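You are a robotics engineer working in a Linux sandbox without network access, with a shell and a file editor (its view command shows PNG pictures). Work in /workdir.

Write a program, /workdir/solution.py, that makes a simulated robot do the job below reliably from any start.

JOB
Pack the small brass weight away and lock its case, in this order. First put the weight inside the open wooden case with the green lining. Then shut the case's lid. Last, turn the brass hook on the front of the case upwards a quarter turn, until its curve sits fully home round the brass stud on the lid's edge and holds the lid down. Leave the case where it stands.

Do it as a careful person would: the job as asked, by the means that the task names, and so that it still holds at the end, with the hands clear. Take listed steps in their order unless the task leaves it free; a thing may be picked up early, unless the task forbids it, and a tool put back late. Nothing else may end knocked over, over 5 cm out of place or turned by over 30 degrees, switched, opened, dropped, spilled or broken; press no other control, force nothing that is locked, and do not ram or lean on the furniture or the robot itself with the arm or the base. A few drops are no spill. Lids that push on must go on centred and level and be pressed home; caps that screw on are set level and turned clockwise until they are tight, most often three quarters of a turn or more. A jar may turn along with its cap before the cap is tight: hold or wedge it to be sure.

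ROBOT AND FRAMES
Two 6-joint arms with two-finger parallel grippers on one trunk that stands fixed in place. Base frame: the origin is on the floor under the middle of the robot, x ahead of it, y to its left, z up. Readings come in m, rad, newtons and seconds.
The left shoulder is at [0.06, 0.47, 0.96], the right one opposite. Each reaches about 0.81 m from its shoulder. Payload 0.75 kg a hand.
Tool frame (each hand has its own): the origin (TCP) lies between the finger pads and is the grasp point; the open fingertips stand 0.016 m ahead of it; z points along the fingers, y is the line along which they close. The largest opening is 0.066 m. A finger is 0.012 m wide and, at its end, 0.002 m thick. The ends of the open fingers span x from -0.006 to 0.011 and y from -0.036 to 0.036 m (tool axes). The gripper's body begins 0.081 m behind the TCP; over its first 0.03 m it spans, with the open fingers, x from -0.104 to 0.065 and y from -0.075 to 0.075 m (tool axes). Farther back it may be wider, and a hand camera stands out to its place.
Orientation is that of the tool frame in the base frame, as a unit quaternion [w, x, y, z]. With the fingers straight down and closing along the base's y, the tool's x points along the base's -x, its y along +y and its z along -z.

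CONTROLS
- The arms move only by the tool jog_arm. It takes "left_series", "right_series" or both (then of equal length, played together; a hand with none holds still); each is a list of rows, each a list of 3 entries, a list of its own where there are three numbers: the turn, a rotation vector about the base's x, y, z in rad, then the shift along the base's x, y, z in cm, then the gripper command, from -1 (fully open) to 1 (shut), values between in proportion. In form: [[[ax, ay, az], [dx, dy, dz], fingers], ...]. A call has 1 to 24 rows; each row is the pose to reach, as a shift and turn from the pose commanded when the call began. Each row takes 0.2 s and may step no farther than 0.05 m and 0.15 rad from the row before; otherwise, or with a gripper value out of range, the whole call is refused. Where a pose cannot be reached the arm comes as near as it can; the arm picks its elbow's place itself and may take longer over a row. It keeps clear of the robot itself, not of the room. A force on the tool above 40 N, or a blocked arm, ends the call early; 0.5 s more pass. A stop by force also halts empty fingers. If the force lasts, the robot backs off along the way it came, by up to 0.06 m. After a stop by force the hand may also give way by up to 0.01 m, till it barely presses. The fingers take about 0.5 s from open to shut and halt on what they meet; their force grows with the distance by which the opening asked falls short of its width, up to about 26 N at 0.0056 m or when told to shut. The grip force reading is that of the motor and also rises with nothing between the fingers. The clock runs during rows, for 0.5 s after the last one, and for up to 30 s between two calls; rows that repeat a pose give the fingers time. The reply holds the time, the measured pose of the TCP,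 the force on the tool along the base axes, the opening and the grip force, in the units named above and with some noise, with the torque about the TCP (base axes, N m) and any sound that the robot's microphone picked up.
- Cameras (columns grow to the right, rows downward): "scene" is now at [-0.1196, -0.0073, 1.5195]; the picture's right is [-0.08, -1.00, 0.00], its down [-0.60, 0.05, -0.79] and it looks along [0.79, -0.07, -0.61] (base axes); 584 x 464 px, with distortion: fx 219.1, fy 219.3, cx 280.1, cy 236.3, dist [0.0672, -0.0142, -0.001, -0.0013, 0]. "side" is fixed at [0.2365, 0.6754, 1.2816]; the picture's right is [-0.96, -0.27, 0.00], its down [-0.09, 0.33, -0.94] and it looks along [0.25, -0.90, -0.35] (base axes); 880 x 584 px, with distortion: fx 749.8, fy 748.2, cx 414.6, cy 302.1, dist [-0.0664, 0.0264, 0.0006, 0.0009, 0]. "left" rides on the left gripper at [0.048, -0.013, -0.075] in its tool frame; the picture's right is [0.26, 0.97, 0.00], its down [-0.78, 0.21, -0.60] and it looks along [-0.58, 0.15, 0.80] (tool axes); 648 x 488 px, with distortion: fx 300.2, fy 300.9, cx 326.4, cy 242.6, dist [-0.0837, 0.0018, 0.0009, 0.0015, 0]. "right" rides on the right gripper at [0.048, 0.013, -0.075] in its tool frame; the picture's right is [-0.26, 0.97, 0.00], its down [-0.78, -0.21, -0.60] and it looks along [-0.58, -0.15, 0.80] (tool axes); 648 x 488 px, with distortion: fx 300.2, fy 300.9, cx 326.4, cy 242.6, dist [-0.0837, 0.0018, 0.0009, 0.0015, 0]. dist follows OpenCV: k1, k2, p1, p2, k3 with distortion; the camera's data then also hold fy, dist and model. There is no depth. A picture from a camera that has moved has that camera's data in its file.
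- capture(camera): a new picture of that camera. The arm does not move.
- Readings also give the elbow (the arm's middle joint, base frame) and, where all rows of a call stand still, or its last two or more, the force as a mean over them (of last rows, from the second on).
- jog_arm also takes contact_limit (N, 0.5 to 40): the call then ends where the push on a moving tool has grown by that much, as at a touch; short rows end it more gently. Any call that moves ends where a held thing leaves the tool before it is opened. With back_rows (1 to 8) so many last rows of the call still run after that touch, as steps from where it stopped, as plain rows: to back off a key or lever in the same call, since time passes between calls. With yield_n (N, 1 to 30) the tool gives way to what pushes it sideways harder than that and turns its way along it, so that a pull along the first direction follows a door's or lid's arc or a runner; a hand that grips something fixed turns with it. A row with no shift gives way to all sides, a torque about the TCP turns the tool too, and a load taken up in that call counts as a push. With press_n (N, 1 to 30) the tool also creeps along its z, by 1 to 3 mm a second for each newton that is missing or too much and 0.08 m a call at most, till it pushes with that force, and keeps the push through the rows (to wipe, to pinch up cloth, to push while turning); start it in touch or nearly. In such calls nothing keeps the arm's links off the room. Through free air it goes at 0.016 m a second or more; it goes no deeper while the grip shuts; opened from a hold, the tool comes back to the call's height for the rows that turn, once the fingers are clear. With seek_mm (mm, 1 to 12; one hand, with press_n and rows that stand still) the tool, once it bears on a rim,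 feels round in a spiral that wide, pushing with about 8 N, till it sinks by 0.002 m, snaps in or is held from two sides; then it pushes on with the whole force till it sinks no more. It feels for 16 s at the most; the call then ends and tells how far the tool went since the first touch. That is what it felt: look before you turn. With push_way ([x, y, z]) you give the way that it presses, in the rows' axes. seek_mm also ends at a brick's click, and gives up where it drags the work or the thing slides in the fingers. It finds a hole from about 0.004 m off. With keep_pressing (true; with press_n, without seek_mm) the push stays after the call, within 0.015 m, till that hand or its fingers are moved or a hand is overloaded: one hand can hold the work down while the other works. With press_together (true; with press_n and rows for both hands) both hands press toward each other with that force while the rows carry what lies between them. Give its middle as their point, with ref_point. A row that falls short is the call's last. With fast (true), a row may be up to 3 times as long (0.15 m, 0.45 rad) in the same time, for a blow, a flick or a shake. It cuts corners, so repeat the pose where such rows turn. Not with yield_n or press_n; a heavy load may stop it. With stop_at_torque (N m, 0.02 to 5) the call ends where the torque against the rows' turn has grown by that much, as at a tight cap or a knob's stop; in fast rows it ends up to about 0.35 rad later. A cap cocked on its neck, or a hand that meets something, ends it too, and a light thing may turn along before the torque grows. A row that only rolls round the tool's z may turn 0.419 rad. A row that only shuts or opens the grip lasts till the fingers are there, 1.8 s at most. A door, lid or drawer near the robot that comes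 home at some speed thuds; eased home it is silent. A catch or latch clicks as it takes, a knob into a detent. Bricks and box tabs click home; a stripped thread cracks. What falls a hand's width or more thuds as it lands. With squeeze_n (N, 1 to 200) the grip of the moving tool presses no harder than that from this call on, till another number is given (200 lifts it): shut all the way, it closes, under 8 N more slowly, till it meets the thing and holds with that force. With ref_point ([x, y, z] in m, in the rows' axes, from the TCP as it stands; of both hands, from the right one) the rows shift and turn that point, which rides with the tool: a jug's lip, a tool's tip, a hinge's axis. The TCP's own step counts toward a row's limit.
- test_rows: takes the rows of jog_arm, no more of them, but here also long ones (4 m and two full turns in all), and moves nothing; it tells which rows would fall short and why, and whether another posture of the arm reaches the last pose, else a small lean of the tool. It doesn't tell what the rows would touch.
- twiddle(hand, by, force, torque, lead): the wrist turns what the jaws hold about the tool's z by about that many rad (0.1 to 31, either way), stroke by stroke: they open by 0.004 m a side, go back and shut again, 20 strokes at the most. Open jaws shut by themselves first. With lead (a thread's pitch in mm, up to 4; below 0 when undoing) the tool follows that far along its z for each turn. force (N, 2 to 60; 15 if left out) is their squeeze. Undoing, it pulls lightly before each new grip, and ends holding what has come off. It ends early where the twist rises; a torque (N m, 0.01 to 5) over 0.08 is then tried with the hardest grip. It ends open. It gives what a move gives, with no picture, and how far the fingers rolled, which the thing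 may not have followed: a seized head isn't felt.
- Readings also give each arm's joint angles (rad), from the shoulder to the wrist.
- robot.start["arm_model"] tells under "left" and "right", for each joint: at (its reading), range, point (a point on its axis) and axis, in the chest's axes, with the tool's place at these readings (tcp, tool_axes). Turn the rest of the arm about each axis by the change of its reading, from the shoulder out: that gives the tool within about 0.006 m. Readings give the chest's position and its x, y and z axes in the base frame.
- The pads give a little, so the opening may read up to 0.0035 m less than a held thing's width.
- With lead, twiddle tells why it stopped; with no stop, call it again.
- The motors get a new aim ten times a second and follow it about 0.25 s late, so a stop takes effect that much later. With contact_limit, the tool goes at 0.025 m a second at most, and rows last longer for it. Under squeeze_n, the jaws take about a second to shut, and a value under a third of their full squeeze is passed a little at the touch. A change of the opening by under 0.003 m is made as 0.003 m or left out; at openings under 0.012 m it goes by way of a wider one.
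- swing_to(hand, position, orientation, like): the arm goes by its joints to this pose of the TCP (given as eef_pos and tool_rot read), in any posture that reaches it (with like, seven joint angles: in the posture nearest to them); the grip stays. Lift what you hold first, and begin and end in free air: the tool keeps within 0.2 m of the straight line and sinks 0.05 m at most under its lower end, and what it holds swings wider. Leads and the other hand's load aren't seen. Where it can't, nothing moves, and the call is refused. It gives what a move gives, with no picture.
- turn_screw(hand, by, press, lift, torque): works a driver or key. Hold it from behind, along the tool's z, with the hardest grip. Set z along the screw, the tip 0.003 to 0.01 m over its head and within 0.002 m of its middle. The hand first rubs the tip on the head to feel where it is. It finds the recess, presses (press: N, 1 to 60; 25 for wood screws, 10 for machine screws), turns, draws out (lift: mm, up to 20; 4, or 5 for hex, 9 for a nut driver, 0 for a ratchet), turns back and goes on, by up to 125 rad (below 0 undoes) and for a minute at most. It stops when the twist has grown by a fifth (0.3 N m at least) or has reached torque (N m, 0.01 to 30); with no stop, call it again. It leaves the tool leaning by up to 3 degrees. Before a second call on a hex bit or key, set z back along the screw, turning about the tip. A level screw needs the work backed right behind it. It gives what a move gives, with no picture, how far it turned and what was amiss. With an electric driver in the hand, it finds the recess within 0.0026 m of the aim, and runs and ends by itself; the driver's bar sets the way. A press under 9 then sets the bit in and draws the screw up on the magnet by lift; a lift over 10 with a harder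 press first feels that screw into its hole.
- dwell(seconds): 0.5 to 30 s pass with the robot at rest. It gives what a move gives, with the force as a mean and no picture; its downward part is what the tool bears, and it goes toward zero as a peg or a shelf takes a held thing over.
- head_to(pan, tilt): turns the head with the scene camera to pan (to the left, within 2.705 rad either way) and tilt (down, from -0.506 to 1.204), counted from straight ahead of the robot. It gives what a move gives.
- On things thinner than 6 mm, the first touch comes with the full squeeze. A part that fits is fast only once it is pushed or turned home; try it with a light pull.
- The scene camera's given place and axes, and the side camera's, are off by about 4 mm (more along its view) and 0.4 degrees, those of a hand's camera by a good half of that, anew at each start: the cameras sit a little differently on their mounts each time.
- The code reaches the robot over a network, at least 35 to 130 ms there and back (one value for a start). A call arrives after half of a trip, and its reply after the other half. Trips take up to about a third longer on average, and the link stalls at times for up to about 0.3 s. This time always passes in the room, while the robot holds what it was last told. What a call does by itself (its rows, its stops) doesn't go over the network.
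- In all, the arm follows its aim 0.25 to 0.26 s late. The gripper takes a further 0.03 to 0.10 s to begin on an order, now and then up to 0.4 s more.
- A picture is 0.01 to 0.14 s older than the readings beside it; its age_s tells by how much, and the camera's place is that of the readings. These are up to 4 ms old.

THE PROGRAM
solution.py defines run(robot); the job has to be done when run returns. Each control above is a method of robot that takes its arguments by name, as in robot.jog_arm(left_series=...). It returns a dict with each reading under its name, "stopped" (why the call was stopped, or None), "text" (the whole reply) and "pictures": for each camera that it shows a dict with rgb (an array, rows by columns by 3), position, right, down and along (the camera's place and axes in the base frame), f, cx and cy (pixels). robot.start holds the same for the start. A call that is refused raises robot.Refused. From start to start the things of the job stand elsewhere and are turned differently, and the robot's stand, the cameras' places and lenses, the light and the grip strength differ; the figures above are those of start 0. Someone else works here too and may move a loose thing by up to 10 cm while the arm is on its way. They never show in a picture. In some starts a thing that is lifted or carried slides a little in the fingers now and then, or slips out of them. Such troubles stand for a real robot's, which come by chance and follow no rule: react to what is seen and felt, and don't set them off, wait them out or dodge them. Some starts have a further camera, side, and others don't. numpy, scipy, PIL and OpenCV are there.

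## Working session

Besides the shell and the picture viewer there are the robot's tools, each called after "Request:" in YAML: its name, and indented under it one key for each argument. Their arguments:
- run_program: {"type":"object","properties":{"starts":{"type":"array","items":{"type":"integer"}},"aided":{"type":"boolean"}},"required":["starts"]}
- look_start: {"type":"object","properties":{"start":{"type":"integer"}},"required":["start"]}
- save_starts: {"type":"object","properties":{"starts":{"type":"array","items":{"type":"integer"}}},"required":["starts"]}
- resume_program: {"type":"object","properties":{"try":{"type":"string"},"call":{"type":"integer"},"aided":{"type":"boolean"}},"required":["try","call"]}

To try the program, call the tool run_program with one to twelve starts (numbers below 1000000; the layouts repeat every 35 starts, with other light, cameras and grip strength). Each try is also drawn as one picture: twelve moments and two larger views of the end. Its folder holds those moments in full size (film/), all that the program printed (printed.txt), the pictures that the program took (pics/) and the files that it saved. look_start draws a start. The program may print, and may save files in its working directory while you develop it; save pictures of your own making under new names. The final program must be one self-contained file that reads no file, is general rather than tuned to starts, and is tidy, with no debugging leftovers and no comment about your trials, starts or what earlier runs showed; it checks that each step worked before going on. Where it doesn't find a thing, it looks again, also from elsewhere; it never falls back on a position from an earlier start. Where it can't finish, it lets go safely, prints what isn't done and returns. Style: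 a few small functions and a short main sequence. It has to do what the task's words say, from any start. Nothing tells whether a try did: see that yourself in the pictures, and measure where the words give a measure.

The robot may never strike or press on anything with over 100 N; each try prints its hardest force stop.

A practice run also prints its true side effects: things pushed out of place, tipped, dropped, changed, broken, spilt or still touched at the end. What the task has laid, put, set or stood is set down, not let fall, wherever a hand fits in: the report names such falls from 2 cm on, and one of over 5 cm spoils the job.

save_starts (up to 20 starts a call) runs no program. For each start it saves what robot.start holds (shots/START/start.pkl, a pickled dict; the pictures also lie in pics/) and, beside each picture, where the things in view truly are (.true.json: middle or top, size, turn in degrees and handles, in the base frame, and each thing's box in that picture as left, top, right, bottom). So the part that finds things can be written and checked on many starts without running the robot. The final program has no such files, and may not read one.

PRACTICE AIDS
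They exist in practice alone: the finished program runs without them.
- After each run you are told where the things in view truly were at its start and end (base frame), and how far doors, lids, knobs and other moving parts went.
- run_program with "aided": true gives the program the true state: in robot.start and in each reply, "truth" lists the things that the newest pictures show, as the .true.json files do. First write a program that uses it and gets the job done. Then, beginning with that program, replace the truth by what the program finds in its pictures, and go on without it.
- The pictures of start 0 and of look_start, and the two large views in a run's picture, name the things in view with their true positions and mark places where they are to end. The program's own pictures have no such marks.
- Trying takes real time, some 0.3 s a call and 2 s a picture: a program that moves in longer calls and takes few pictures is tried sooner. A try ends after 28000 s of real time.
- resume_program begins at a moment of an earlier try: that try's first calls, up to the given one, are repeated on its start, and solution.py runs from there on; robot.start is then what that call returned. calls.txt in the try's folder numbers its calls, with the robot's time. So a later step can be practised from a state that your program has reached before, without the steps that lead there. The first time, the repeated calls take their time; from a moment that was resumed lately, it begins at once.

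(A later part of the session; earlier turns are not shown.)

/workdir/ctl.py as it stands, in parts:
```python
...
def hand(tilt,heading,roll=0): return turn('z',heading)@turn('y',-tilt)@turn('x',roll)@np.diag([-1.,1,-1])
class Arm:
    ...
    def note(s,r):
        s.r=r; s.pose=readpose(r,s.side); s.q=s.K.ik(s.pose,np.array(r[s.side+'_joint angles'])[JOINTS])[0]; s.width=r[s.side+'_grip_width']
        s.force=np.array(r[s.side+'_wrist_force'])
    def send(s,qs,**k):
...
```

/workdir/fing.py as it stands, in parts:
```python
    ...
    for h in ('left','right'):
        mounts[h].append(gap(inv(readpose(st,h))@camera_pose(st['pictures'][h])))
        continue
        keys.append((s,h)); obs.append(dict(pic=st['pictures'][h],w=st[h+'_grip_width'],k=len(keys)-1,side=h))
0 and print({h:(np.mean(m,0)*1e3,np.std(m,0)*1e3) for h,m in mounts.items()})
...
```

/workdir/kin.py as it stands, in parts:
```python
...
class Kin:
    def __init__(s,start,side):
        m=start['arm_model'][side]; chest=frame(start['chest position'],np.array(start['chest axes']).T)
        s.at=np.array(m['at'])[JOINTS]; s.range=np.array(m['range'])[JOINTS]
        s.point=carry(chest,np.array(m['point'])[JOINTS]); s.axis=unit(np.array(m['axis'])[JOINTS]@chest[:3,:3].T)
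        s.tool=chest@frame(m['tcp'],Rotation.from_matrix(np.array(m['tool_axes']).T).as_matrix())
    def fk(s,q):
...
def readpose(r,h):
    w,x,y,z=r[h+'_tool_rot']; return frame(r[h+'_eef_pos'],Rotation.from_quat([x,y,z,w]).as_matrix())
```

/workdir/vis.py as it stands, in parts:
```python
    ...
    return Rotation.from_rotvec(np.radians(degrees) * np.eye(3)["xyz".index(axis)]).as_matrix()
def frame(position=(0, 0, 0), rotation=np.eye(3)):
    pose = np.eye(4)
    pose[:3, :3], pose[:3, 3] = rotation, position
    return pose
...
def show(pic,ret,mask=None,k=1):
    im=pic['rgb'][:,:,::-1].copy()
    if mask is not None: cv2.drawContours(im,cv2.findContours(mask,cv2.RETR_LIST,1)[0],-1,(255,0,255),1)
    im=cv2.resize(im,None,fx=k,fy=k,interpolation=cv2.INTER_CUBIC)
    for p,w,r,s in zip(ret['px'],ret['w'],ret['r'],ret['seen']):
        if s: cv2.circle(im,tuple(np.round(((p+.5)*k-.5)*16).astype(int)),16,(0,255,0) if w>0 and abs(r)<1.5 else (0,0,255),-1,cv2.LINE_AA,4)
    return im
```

View /workdir/v/a.png

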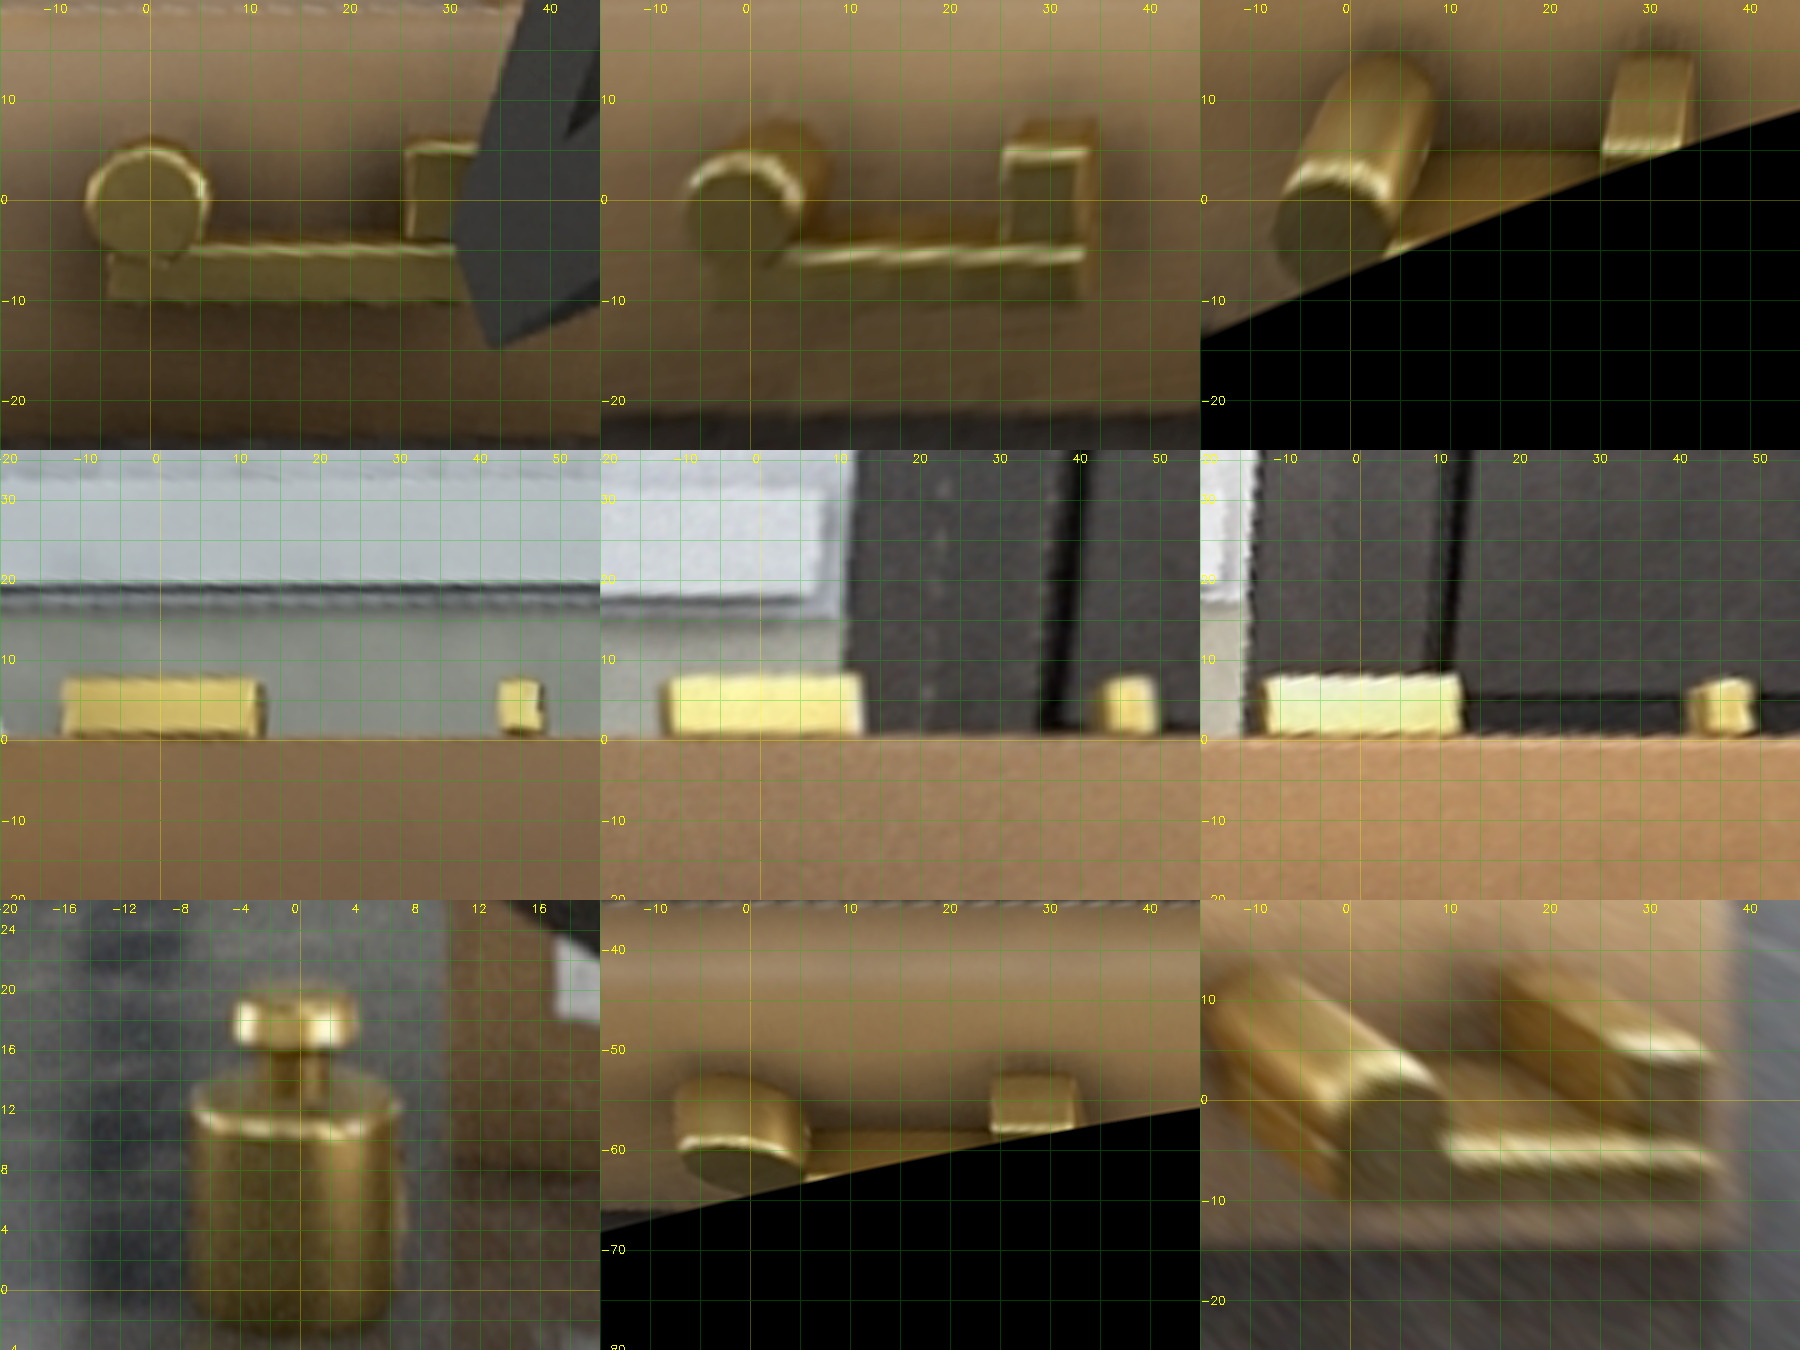

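```bash
cd /workdir
cat > core.py <<'E'
"""Pack the brass weight into its case, shut the lid and turn the hook home."""
import itertools

import cv2
import numpy as np
from scipy.ndimage import gaussian_filter1d, map_coordinates
from scipy.spatial.transform import Rotation

MM = 0.001
inv, norm = np.linalg.inv, np.linalg.norm


class Trouble(Exception):
    """A step cannot be finished."""


# ---------------------------------------------------------------- geometry

def turn(axis, degrees):
    return Rotation.from_rotvec(np.radians(degrees) * np.eye(3)["xyz".index(axis)]).as_matrix()


def frame(position=(0, 0, 0), rotation=np.eye(3)):
    pose = np.eye(4)
    pose[:3, :3], pose[:3, 3] = rotation, position
    return pose


def nudge(step):
    """The pose made of a shift and a rotation vector."""
    return frame(step[:3], Rotation.from_rotvec(step[3:]).as_matrix())


def carry(pose, points):
    return np.asarray(points, float) @ pose[:3, :3].T + pose[:3, 3]


def unit(vectors):
    return vectors / norm(vectors, axis=-1, keepdims=True)


def way(start, end):
    """Shift and rotation vector that lead from one pose to another."""
    return np.r_[end[:3, 3] - start[:3, 3], Rotation.from_matrix(end[:3, :3] @ start[:3, :3].T).as_rotvec()]


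def between(start, end, stride=0.018):
    """Poses along the straight line, without the first."""
    step = way(start, end)
    count = int(max(norm(step[:3]) / stride, norm(step[3:]) / (4 * stride))) + 1
    return [frame(start[:3, 3] + step[:3] * s, nudge(step * s)[:3, :3] @ start[:3, :3])
            for s in np.arange(1, count + 1) / count]


def pointing(heading, tilt, roll=0):
    """Tool axes with the fingers swung from straight down by `tilt` towards `heading`."""
    return turn("z", heading) @ turn("y", -tilt) @ np.diag([-1.0, 1, -1]) @ turn("z", roll)


def holding(point, at, rotation):
    """The tool pose that brings a point of the tool to a place."""
    return frame(at - rotation @ point, rotation)


def corners(low, high):
    return np.array(list(itertools.product(*zip(low, high))))


def spread(vertices, spacing):
    """Points all over the convex body with these vertices."""
    points = np.vstack([np.linspace(a, b, int(norm(a - b) / spacing) + 2)
                        for a, b in itertools.combinations(vertices, 2)])
    keep = np.unique(np.round(points / spacing), axis=0, return_index=True)[1]
    return np.vstack([vertices, points[keep]])


# ---------------------------------------------------------------- shapes
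# Case axes: origin under its middle, x towards the hinge, y to the left, z up.

HINGE = np.array([55, 0, 44]) * MM
LINING = 7.5 * MM
HOOK_PIVOT = np.array([-55, -45, 26]) * MM
WEIGHT_RADIUS, WEIGHT_HEIGHT = 7 * MM, 21 * MM

# The boxes as they look (rounded edges make them a little small): low, high, wooden, on the lid.
LOOKS = [(np.array(low) * MM, np.array(high) * MM, wooden, on_lid) for low, high, wooden, on_lid in [
    ((-54.8, -100, 0), (-46.9, 100, 42.2), True, False),
    ((46.9, -100, 0), (54.8, 100, 42.2), True, False),
    ((-54.8, -100, 0), (54.8, -92.1, 42.2), True, False),
    ((-54.8, 92.1, 0), (54.8, 100, 42.2), True, False),
    ((-109.7, -100, 1.8), (0, 100, 13), True, True),
    ((-46.9, -92.1, 7.5), (46.9, 92.1, 7.6), False, False),
    ((-54.9, 19.8, 11.8), (-54.8, 90.7, 30.5), False, False)]]

# One finger in the tool's axes, y counted from its pad, and the rest of the hand.
FINGER = np.array([(0, 0, 16), (10, 0, 16), (0, 2, 16), (10, 2, 16), (-26, 7, -55), (-26, 27, -55),
                   (-19, 27, -37), (28, 6, -37), (28, 27, -37), (30, 7, -47), (30, 27, -47),
                   (-20, 7, -70), (-20, 27, -70), (20, 7, -70), (20, 27, -70)]) * MM
FINGER_POINTS = spread(FINGER, 6 * MM)
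FINGER_OUTLINE = np.array([[(-15, 4, -25), (0, 0, 16)], [(0, 0, 16), (9.7, 0, 16)],
                           [(9.7, 2, 16), (17, 17.4, -20)]]) * MM
HAND_POINTS = np.vstack([spread(corners(low, high) * MM, 12 * MM) for low, high in [
    ((-21, -75, -97), (21, 75, -69)), ((20, -25, -92), (62, 25, -68)),
    ((-104, -22, -132), (-55, 22, -87)), ((-55, -25, -200), (30, 25, -97))]])


def fingers_at(points, width):
    """Both fingers' points for a given opening."""
    one = points + (0, width / 2, 0)
    return one, one * (1, -1, 1)


def lid_pose(degrees):
    return frame(HINGE, turn("y", degrees))


def box_edges():
    """Points along the edges of the case's boxes, their directions, and whether they are on the lid."""
    rows = []
    for low, high, _, on_lid in LOOKS:
        ends = corners(low, np.where(high - low < MM, low, high))
        for a, b in itertools.combinations(np.unique(ends, axis=0), 2):
            if np.count_nonzero(a - b) == 1:
                rows += [(*p, *unit(b - a), on_lid) for p in np.linspace(a, b, int(norm(b - a) / 0.003) + 1)[1:-1]]
    rows = np.array(rows)
    return rows[:, :3], rows[:, 3:6], rows[:, 6:] > 0


EDGE_POINTS, EDGE_WAYS, EDGE_ON_LID = box_edges()


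def edge_points(lid):
    return np.where(EDGE_ON_LID, carry(lid_pose(lid), EDGE_POINTS), EDGE_POINTS)


def cast(lid, eye, rays):
    """How far each ray goes before it meets the case, and whether it meets wood."""
    depth, wood = np.full(len(rays), np.inf), np.zeros(len(rays))
    for low, high, wooden, on_lid in LOOKS:
        pose = lid_pose(lid) if on_lid else np.eye(4)
        origin, slopes = carry(inv(pose), eye), rays @ pose[:3, :3] + 1e-12
        a, b = (low - origin) / slopes, (high - origin) / slopes
        near, far = np.minimum(a, b).max(1), np.maximum(a, b).min(1)
        hit = (near <= far) & (near > 0) & (near < depth)
        depth[hit], wood[hit] = near[hit], wooden
    return depth, wood


def outline(lid, eye, focal):
    """The edge points seen with wood on one side only, and a pixel's step towards the wood."""
    rays = edge_points(lid) - eye
    along = np.where(EDGE_ON_LID, EDGE_WAYS @ turn("y", lid).T, EDGE_WAYS)
    aside = unit(np.cross(along, rays)) * norm(rays, axis=1, keepdims=True) / focal
    sides = [cast(lid, eye, rays + s * aside)[1] - cast(lid, eye, rays - s * aside)[1] for s in (0.1, 1, 3)]
    side = np.trunc(np.mean(sides, axis=0))
    chosen = np.flatnonzero((side != 0) & (cast(lid, eye, rays)[0] > 0.997))
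    return chosen, (aside * side[:, None])[chosen]


# ---------------------------------------------------------------- pictures

class Picture:
    """A colour-balanced picture with its lens; `hidden` marks what the fingers cover."""

    def __init__(self, data):
        self.pose = frame(data["position"], np.column_stack([data["right"], data["down"], data["along"]]))
        self.focal = np.array([data["f"], data.get("fy", data["f"])])
        self.centre = np.array([data["cx"], data["cy"]])
        self.dist = np.array(data.get("dist", np.zeros(5)), float)
        rgb = cv2.GaussianBlur(data["rgb"].astype(np.float32), (0, 0), 0.7)
        samples = rgb[::4, ::4].reshape(-1, 3)
        samples = samples[(samples.max(1) < 240) & (samples.min(1) > 25)]
        tints = samples / samples.mean(1, keepdims=True)
        self.rgb = rgb / np.median(tints[np.ptp(tints, axis=1) < 0.35], axis=0)
        self.hidden = np.zeros(rgb.shape[:2], np.uint8)

    def pixels(self, points):
        """Where points given in the camera's axes appear."""
        x, y = np.moveaxis(points[..., :2] / np.maximum(points[..., 2:], 0.002), -1, 0)
        k1, k2, p1, p2, k3 = self.dist
        r = np.minimum(x * x + y * y, 3.5)
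        gain = 1 + k1 * r + k2 * r ** 2 + k3 * r ** 3
        bent = [x * gain + 2 * p1 * x * y + p2 * (r + 2 * x * x), y * gain + 2 * p2 * x * y + p1 * (r + 2 * y * y)]
        return np.stack(bent, -1) * self.focal + self.centre

    def ray(self, pixel):
        flat = (np.array([[pixel]], float) - self.centre) / self.focal
        return np.append(cv2.undistortPoints(flat, np.eye(3), self.dist)[0, 0], 1)

    def silhouette(self, bodies):
        """A mask of convex bodies given by points in the camera's axes."""
        mask = np.zeros_like(self.hidden)
        for points in bodies:
            spots = self.pixels(points[points[:, 2] > 0.005])
            if len(spots):
                cv2.fillConvexPoly(mask, cv2.convexHull(np.round(spots).astype(np.int32)), 1)
        return mask

    def warmth(self):
        return self.rgb @ (0.7, 0.3, -1.0)

    def woodiness(self):
        """1 on light brown wood, -1 on grey and on red, 0 where hidden."""
        r, g, b = np.moveaxis(self.rgb, -1, 0)
        wood = (r - b > 0.25 * r + 5) & (g - b > 0.35 * (r - b)) & (r > 1.1 * g)
        return np.where(self.hidden, 0, 2.0 * wood - 1).astype(np.float32)

    def edges(self, image, spots, normals, reach):
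        """Along each normal, the offset of the steepest rise of `image`, and its weight (nan: not in view)."""
        steps = np.arange(-reach - 3, reach + 3.1, 0.5)
        where = np.moveaxis(spots[:, None] + steps[:, None] * normals[:, None], -1, 0)[::-1]
        covered = map_coordinates(self.hidden, where, order=0, cval=1) > 0
        profile = np.where(covered, np.nan, map_coordinates(image, where, order=1))
        blur = 2 + reach / 8
        rise = np.nan_to_num(2.5 * blur * gaussian_filter1d(profile, blur, order=1, truncate=3), nan=-1)
        best = np.clip(np.argmax(rise * (1 - 0.5 * (steps / steps[-1]) ** 2), axis=1), 1, len(steps) - 2)
        before, peak, after = (rise[np.arange(len(spots)), best + i] for i in (-1, 0, 1))
        offsets = steps[best] + np.clip((before - after) / np.minimum(before - 2 * peak + after, -1e-6), -2, 2) / 4
        clear = (peak > 6) & (before > 0) & (after > 0) & (np.abs(offsets) <= reach)
        return offsets, np.where(covered[:, len(steps) // 2], np.nan, clear * np.minimum(peak / 30, 1))


def adjust(project, goals, normals, weights, scale, state, prior, information):
    """Robust Gauss-Newton steps that draw projected points onto their goals, along the normals."""
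    def misses(values):
        return ((project(values) - goals) * normals).sum(1)

    for _ in range(3):
        miss = misses(state)
        slopes = np.column_stack([(misses(state + 1e-5 * e) - miss) / 1e-5 for e in np.eye(len(state))])
        weighted = slopes.T * np.nan_to_num(weights) / (scale ** 2 + miss ** 2) / 8
        total = weighted @ slopes + information
        state = state - np.linalg.solve(total, weighted @ miss + information @ (state - prior))
    return state, total, (weights > 0) & (np.abs(misses(state)) < 1.5)


def best_shift(evidence, mask, reach):
    """The shift in pixels that lays the mask over the most evidence."""
    padded = cv2.copyMakeBorder(evidence, *[reach] * 4, cv2.BORDER_CONSTANT, value=0)
    scores = cv2.matchTemplate(padded, mask.astype(np.float32), cv2.TM_CCORR)
    return np.array(cv2.minMaxLoc(scores)[3]) - reach


# ---------------------------------------------------------------- belief

class Belief:
    """A Kalman filter over the case (x, y, z, yaw, lid), the head camera's error and the joints' errors."""

    PARTS = {"scene": slice(5, 11), "left": slice(11, 17), "right": slice(17, 23)}

    def __init__(self, rough_place):
        joints = [0.025, 0.015, 0.015, 0.07, 0.035, 0.04]
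        self.state = np.r_[rough_place, 0, np.radians(100), np.zeros(18)]
        self.spread = np.diag(np.r_[0.3, 0.3, 0.01, 0.3, 0.02, 0.004, 0.004, 0.006, [0.007] * 3, joints, joints] ** 2)

    @property
    def case(self):
        return frame(self.state[:3], turn("z", np.degrees(self.state[3])))

    @property
    def lid(self):
        return np.degrees(self.state[4])

    def loosen(self, part, amounts):
        index = np.arange(len(self.state))[part]
        self.spread[index, index] += np.square(amounts)

    def fit(self, picture, name, camera_for, search=0):
        """Match the case's outline in a picture and, if it fits, take in what that tells."""
        used = np.r_[0:5, self.PARTS[name]]
        state = prior = self.state[used]
        information = inv(self.spread[np.ix_(used, used)])

        def view(values):
            return inv(camera_for(values[5:])) @ frame(values[:3], turn("z", np.degrees(values[3])))

        def project(values, offset=0):
            return picture.pixels(carry(view(values), edge_points(np.degrees(values[4]))[chosen] + offset))

        warmth = picture.warmth()
        for reach in ([None, None, 16, 12] if search else []) + [8, 5, 3, 3]:
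            lid = np.degrees(state[4])
            chosen, inwards = outline(lid, inv(view(state))[:3, 3], picture.focal[0])
            spots = project(state)
            normals = unit(project(state, inwards) - spots + 1e-9)
            if reach:
                offsets, weights = picture.edges(warmth, spots, normals, reach)
                goals = spots + offsets[:, None] * normals
            else:
                points = carry(view(state), edge_points(lid))
                mask = picture.silhouette([points[EDGE_ON_LID[:, 0]], points[~EDGE_ON_LID[:, 0]]])
                goals = spots + best_shift(picture.woodiness(), mask, search)
                weights = np.all(np.abs(spots - picture.centre) < picture.centre, axis=1) * 1.0
            state, total, matched = adjust(project, goals, normals, weights, max((reach or 60) / 5, 0.5),
                                           state, prior, information)
        share = matched.sum() / max(np.isfinite(weights).sum(), 40)
        self.debug = dict(px=project(state), w=np.nan_to_num(weights), r=np.where(matched, 0, 9), seen=np.isfinite(weights), share=share)
        if share < 0.7:
            return False
        gain = self.spread[:, used] @ information
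        self.state = self.state + gain @ (state - prior)
        self.spread = self.spread + gain @ (inv(total) - self.spread[np.ix_(used, used)]) @ gain.T
        return True


# ---------------------------------------------------------------- arms

JOINTS = [0, 1, 3, 4, 5, 6]
STICTION = np.array([0.003, 0.016, 0.006, 0.003, 0.004, 0.001])  # rad by which a joint trails its aim
OPEN = 0.066


class Arm:
    """One arm. Poses are true ones: the joints' errors and their friction are allowed for."""

    def __init__(self, robot, side, belief):
        self.robot, self.side, self.belief = robot, side, belief
        model = robot.start["arm_model"][side]
        chest = frame(robot.start["chest position"], np.transpose(robot.start["chest axes"]))
        self.rest, self.limits = np.array(model["at"])[JOINTS], np.array(model["range"])[JOINTS]
        self.points = carry(chest, np.array(model["point"])[JOINTS])
        self.axes = unit(np.array(model["axis"])[JOINTS] @ chest[:3, :3].T)
        self.tool = chest @ frame(model["tcp"], Rotation.from_matrix(np.transpose(model["tool_axes"])).as_matrix())
        self.slack, self.opening, self.joints = np.zeros(6), OPEN, self.rest
        self.read(robot.start)
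        self.given_mount, self.mount_error = None, np.zeros(6)
        self.mount_information = np.diag(np.array([0.0025] * 3 + [0.004] * 3) ** -2)

    def chain(self, joints):
        """The tool's pose, and each joint's point and axis, at these angles."""
        pose, points, axes = np.eye(4), [], []
        turns = Rotation.from_rotvec(self.axes * (joints - self.rest)[:, None]).as_matrix()
        for point, axis, rotation in zip(self.points, self.axes, turns):
            points.append(carry(pose, point))
            axes.append(pose[:3, :3] @ axis)
            pose = pose @ frame(point - rotation @ point, rotation)
        return pose @ self.tool, np.array(points), np.array(axes)

    def solve(self, pose, joints):
        """The angles near `joints` that give the pose, or None."""
        for _ in range(30):
            now, points, axes = self.chain(joints)
            error = way(now, pose)
            if norm(error) < 5e-5:
                return joints
            slopes = np.hstack([np.cross(axes, now[:3, 3] - points), axes]).T
            step = np.linalg.solve(slopes.T @ slopes + 1e-6 * np.eye(6), slopes.T @ error)
            joints = joints + step / max(1, np.abs(step).max() / 0.5)
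        return None

    @property
    def errors(self):
        return self.belief.state[Belief.PARTS[self.side]]

    @property
    def pose(self):
        return self.chain(self.joints + self.errors)[0]

    @property
    def mount(self):
        return self.given_mount @ nudge(self.mount_error)

    def read(self, reply):
        joints = np.array(reply[self.side + "_joint angles"])[JOINTS]
        pose = frame(reply[self.side + "_eef_pos"], self.chain(joints)[0][:3, :3])
        finer = self.solve(pose, joints)
        joints = joints if finer is None else finer
        moved = np.abs(joints - self.joints)
        self.belief.loosen(Belief.PARTS[self.side], np.minimum(0.2 * moved, 0.0015) + 0.003 * moved)
        self.joints, self.width = joints, reply[self.side + "_grip_width"]
        self.force = np.array(reply[self.side + "_wrist_force"])

    def send(self, aims, **options):
        """Play joint aims as rows, and keep track of how far the aim leads the joints."""
        commanded = self.chain(self.joints + self.slack)[0]
        steps = [way(commanded, self.chain(aim)[0]) for aim in aims]
        rows = [[s[3:].tolist(), (100 * s[:3]).tolist(), 1 - 2 * self.opening / OPEN] for s in steps]
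        reply = self.robot.jog_arm(**{self.side + "_series": rows}, **options)
        self.read(reply)
        self.slack = np.clip(aims[-1] - self.joints, -STICTION, STICTION) * (not reply["stopped"])
        return reply

    def follow(self, poses, **options):
        """Pass through the poses; tells why the robot stopped short, if it did."""
        joints, lead, aims = self.joints + self.errors, self.slack, []
        for pose in poses:
            before, joints = joints, self.solve(pose, joints)
            if joints is None:
                raise Trouble("a pose is out of reach")
            lead = np.where(np.abs(joints - before) > 4e-4, STICTION * np.sign(joints - before), lead)
            aims.append(joints - self.errors + lead)
        while aims:
            reply = self.send(aims[:22] + aims[:22][-1:], **options)
            aims = aims[22:]
            if reply["stopped"]:
                return reply["stopped"]
        return None

    def move(self, pose, within=0.003, stride=0.018, **options):
        """Go straight to a pose and correct until the tool is that near."""
        for _ in range(6):
            stopped = self.follow(between(self.pose, pose, stride), **options)
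            miss = way(self.pose, pose)
            if stopped or norm(miss[:3]) + 0.05 * norm(miss[3:]) < within:
                break
        return stopped

    def grip(self, opening, **options):
        self.opening = opening
        self.send([self.joints + self.slack] * 3, **options)

    def capture(self):
        picture = Picture(self.robot.capture(camera=self.side)["pictures"][self.side])
        if self.given_mount is None:
            self.given_mount = inv(self.chain(self.joints)[0]) @ picture.pose
        joints = self.solve(picture.pose @ inv(self.given_mount), self.joints)
        picture.joints = self.joints if joints is None else joints
        return picture

    def gauge_mount(self, picture):
        """Find where the camera truly sits on the hand, from the fingertips' outline."""
        shares = [np.linspace(0, 1, n)[1:-1, None] for n in (26, 8, 26)]
        points = np.vstack([a + (b - a) * s for (a, b), s in zip(FINGER_OUTLINE, shares)])
        along = np.vstack([unit(b - a) + 0 * s for (a, b), s in zip(FINGER_OUTLINE, shares)])
        points, ahead, inside = (np.vstack(fingers_at(p, self.width))
                                 for p in (points, points + 1e-4 * along, 0 * points + (0.003, 0.004, 0)))

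        def project(error, which=points):
            return picture.pixels(carry(inv(self.given_mount @ nudge(error)), which))

        brightness = 90 * np.log(picture.rgb.mean(2) + 30)
        error = self.mount_error
        for reach in (20, 12, 8, 5, 3, 3):
            spots = project(error)
            normals = unit(project(error, ahead) - spots)[:, ::-1] * (1, -1)
            normals *= np.sign(((spots - project(error, inside)) * normals).sum(1, keepdims=True))
            offsets, weights = picture.edges(brightness, spots, normals, reach)
            error, total, matched = adjust(project, spots + offsets[:, None] * normals, normals, weights,
                                           max(reach / 5, 0.5), error, self.mount_error, self.mount_information)
        self.debug = dict(px=project(error), w=np.nan_to_num(weights), r=np.where(matched, 0, 9), seen=np.isfinite(weights), share=matched.mean())
        if matched.mean() > 0.7:
            self.mount_error, self.mount_information = error, total
        return matched.mean() > 0.7

    def look(self, search=0, picture=None):
        """Take a picture and match the case in it. `camera` is where it was truly taken from."""
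        picture = picture or self.capture()
        fingers = [carry(inv(self.mount), f) for f in fingers_at(FINGER_POINTS, self.width)]
        picture.hidden = cv2.dilate(picture.silhouette(fingers), np.ones((13, 13), np.uint8))

        def camera_for(errors):
            return self.chain(picture.joints + errors)[0] @ self.mount

        picture.matched = self.belief.fit(picture, self.side, camera_for, search)
        picture.camera = camera_for(self.errors)
        return picture
E
cat > t1.py <<'E'
from core import *
import pickle,glob,time,json
from vis import show
np.set_printoptions(precision=1,suppress=True,linewidth=170)
def tcase(tr):
    T={t['name']:t for t in tr}; ax=T['weight case lid']['axis']
    return np.r_[np.array(T['weight case']['centre'])-[0,0,.022],np.arctan2(-ax[0],ax[1])]
class R: pass
ims=[]
for f in sorted(glob.glob('runs/005_*/log.pkl')):
    st,log=pickle.load(open(f,'rb')); r=R(); r.start=st; B=Belief([.5,0,.85]); tc=tcase(st['truth'])
    arms={h:Arm(r,h,B) for h in ('left','right')}; first={h:True for h in arms}
    for l in log:
        if l[0]=='move': arms[l[1]].read(l[6])
        if l[0]=='cap' and l[1]=='scene':
            p=Picture(l[6]); t=time.time(); ok=B.fit(p,'scene',lambda e:p.pose@nudge(e),200); print('scene',ok,round(B.debug['share'],2),(B.state[:4]-tc)*1e3,round(time.time()-t,2))
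            ims.append(cv2.resize(show(l[6],B.debug),(648,488)))
        if l[0]=='cap' and l[7] in ('case','fingers'):
            A=arms[l[1]]; A.width=l[5]; r.capture=lambda camera:{'pictures':{camera:l[6]}}
            p=A.capture(); g=A.gauge_mount(p) if l[5]>.03 else None; before=inv(B.case)@A.pose
            t=time.time();A.look(80 if first[l[1]] else 0,p); first[l[1]]=False
            if l[7]=='case' or l[5]<.005: print(l[1][0],int(g or 0),round(A.debug['share'],2),A.mount_error[:3]*1e3,int(p.matched),round(B.debug['share'],2),way(before,inv(B.case)@A.pose)[:3]*1e3,(B.state[:5]-np.r_[tc,np.radians(100)])*1e3,round(time.time()-t,2))
            if l[5]<.005 and l[1]=='left': ims.append(show(l[6],B.debug,p.hidden)[::-1,::-1])
cv2.imwrite('v/a.png',np.vstack([np.hstack(ims[0::2]),np.hstack(ims[1::2])]))
E
python3 t1.py | sed 's/  */ /g'
```

```text
scene True 1.0 [ 3.7 4. 4.7 -3.9] 0.15
l 0 0.68 [0. 0. 0.] 1 0.98 [4.7 2.2 4.7] [ 2.5 6.2 2.5 -2.3 0.1] 0.16
l 0 0.66 [0. 0. 0.] 1 0.97 [-0.4 0.5 -0.8] [ 3.3 5.7 2. -3.1 1. ] 0.07
l 1 0.84 [-0.6 -1.4 -2.5] 1 0.96 [3.4 0.3 0.6] [3.9 3.7 4. 0.5 1.5] 0.07
l 1 0.86 [-0.6 -1.4 -2.3] 1 0.94 [-0.8 0.8 -2.1] [ 4.5 3.3 2.3 -0.1 -0.6] 0.07
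l 1 0.85 [-0.7 -1.4 -2.3] 1 0.9 [-0.4 0.2 0.1] [ 4.1 3.4 1.1 0.7 -1.4] 0.07
l 1 0.97 [-0.7 -1.4 -2.3] 1 0.9 [ 0. -0.6 0.5] [ 4.1 3.2 1.1 1.1 -1.5] 0.07
l 1 0.92 [-0.7 -1.4 -2.4] 1 0.8 [ 0.8 -1.4 1.1] [ 2.8 3.7 1.1 3.3 -0.4] 0.07
l 0 0.94 [-0.6 -1.4 -2.4] 1 0.94 [ 0. -0. 0.] [1.4 4.5 0.5 5.9 4. ] 0.07
r 0 0.35 [0. 0. 0.] 1 0.97 [4.8 1. 0.6] [-2.8 -1.1 0. -4.1 3.2] 0.16
r 0 0.42 [0. 0. 0.] 1 0.93 [-0.5 0.2 -0.3] [-2.8 -1.2 -0.1 -4.2 3.1] 0.07
r 1 0.82 [-0. -0.8 0.1] 1 0.94 [-0.4 -0.6 0.4] [-1.4 -0.9 -0.9 -1.7 3.3] 0.07
r 1 0.78 [-0. -0.8 0.1] 1 0.89 [-0.2 0.1 0.2] [-1.5 -0.8 -0.8 -1.9 3.2] 0.07
r 1 0.9 [ 0. -0.9 0.2] 1 0.9 [-0.3 0. -0.2] [-1.7 -1. -0.8 -2.5 3.2] 0.07
r 1 0.88 [-0. -0.9 0.2] 1 0.96 [0.1 0.1 0.4] [-1.8 -1.2 -0.9 -2.9 2.9] 0.07
r 1 0.92 [ 0. -0.9 0.1] 1 0.91 [ 0.6 0.2 -0.5] [-2.9 -1.7 -0.6 -5.1 3.7] 0.07
r 0 0.98 [ 0.1 -0.9 0.1] 1 0.93 [ 0. -0. 0.] [-3.6 -2.2 -0.6 -6.4 5. ] 0.07
scene True 1.0 [ 4.8 11.5 -0.4 -1.6] 0.14
l 1 0.79 [-0.5 1.8 0.1] 1 0.98 [ 1.1 12.8 3.6] [ 1. -0.2 0.2 4.9 2.3] 0.15
l 0 0.68 [-0.5 1.8 0.1] 1 0.95 [-0.7 0.7 -1. ] [ 1.1 -1.4 -1.3 5.8 1.9] 0.07
l 1 0.76 [-0.5 1.7 0.1] 1 0.93 [-0.8 0.2 -0.2] [ 1.5 -0.9 -1.9 4.6 2.7] 0.07
l 1 0.9 [-0.5 1.7 0.1] 1 0.98 [-0.8 -0.2 -0.1] [ 2. -1.6 -1.8 4.4 2. ] 0.07
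l 1 0.85 [-0.5 1.7 0.1] 1 0.97 [ 0.1 0.3 -0.4] [ 2. -1.8 -1.5 4.6 0.5] 0.07
l 1 1.0 [-0.5 1.7 0.1] 1 0.96 [0.5 0. 0.1] [ 2.1 -2.1 -1.8 4.8 -0.5] 0.07
l 1 0.94 [-0.5 1.7 0.1] 1 0.87 [ 0.7 -0.2 -0.2] [ 1.6 -2.6 -2. 6.5 0.7] 0.07
l 0 1.0 [-0.6 1.7 0.1] 1 0.9 [ 0. -0. 0.] [ 0.8 -2.2 -2.5 8.9 6. ] 0.07
r 1 0.71 [ 3.9 -0.6 -2. ] 1 0.97 [-2. 3.8 0.9] [ 3.6 0.9 -1.6 15.2 5.9] 0.16
r 0 0.57 [ 3.9 -0.6 -2. ] 1 0.95 [-0.7 0.3 -0.8] [ 3.1 1. -1.3 14.4 6. ] 0.07
r 1 0.84 [ 3.9 -0.6 -1.8] 1 0.93 [-0.1 0.6 -0.4] [ 1.7 0.4 -0.8 12.1 5.6] 0.07
r 1 0.8 [ 3.9 -0.6 -1.8] 1 0.94 [-0.7 -0.1 0.3] [ 1.5 1.3 -0.1 12.2 6.8] 0.06
r 0 0.69 [ 3.9 -0.6 -1.8] 1 0.87 [ 0.2 -0.3 -0.5] [ 1.2 1.3 0. 11.8 6.9] 0.07
r 1 0.76 [ 3.8 -0.6 -1.8] 1 0.97 [-0.1 -0.3 0.5] [ 0.9 1.1 -0.1 11. 6.1] 0.07
r 1 0.91 [ 3.8 -0.6 -1.8] 1 0.89 [ 1.1 -0.2 -0.2] [0.2 1.3 0.1 9.8 6.3] 0.07
r 0 0.97 [ 3.9 -0.6 -1.8] 1 0.98 [0. 0. 0.] [-0.8 1.1 0.1 8. 7.3] 0.07
scene True 1.0 [-0.7 1.3 2.7 6.8] 0.15
l 1 0.81 [0.5 3.4 0.5] 1 0.97 [4.7 7.8 4.1] [-4.9 3.2 -1.5 9.7 1.9] 0.16
l 1 0.72 [0.5 3.5 0.5] 1 0.96 [-1.2 -1.1 -0.4] [-6.2 2.3 -3.3 13.7 2.2] 0.07
l 1 0.81 [0.5 3.5 0.5] 1 0.94 [-1.1 -0.4 -0.9] [-6.4 3.3 -2.4 13.2 3. ] 0.07
l 1 0.72 [0.6 3.5 0.6] 1 0.93 [ 0.9 -0.2 1.6] [-6.4 3.6 -0.9 12.7 0.8] 0.07
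l 1 0.75 [0.6 3.5 0.6] 1 0.92 [ 0.1 0.4 -0.5] [-6. 3.5 -0.3 12. 1.2] 0.07
l 1 1.0 [0.6 3.5 0.6] 1 0.95 [1.5 0.2 0.9] [-5.8 3.2 -1. 12. 1.3] 0.07
l 1 0.94 [0.6 3.5 0.6] 1 0.88 [-0.6 -0.7 -1.1] [-6.6 3.1 -1. 13.9 4.1] 0.07
l 0 0.99 [0.7 3.5 0.6] 1 0.91 [-0. -0. 0.] [-7.4 3.1 -1.3 14.9 7.2] 0.08
r 0 0.26 [0. 0. 0.] 1 0.96 [-0.1 10.9 2.2] [-8.8 1. -1.8 11.7 6.8] 0.16
r 0 0.35 [0. 0. 0.] 1 0.94 [-0.1 -1.3 0.1] [-6.1 2.8 -2. 16.9 6.4] 0.07
r 1 0.82 [0.7 2. 2.2] 1 0.96 [-2.9 -0.8 -1.2] [-3.6 3.2 -3. 21.2 6.2] 0.07
r 1 0.73 [0.8 1.9 2.2] 1 0.92 [-0.2 -0.7 1. ] [-4.5 3.4 -2.4 19.9 6.8] 0.07
r 1 0.91 [0.8 1.9 2.2] 1 0.95 [0.3 0.1 0.1] [-4.4 3.8 -2.1 20.5 7.2] 0.06
r 1 0.82 [0.8 1.9 2.2] 1 0.96 [-0.4 -0. 0.1] [-4.5 3.9 -2. 20.4 7. ] 0.07
r 1 0.87 [0.8 1.9 2.2] 1 0.93 [0.4 1.2 0.7] [-5.9 3.3 -1.8 17.8 7.4] 0.07
r 0 0.94 [0.8 1.9 2.2] 1 0.86 [-0. 0. 0.] [-6.7 2.7 -1.9 16. 8.5] 0.07
```

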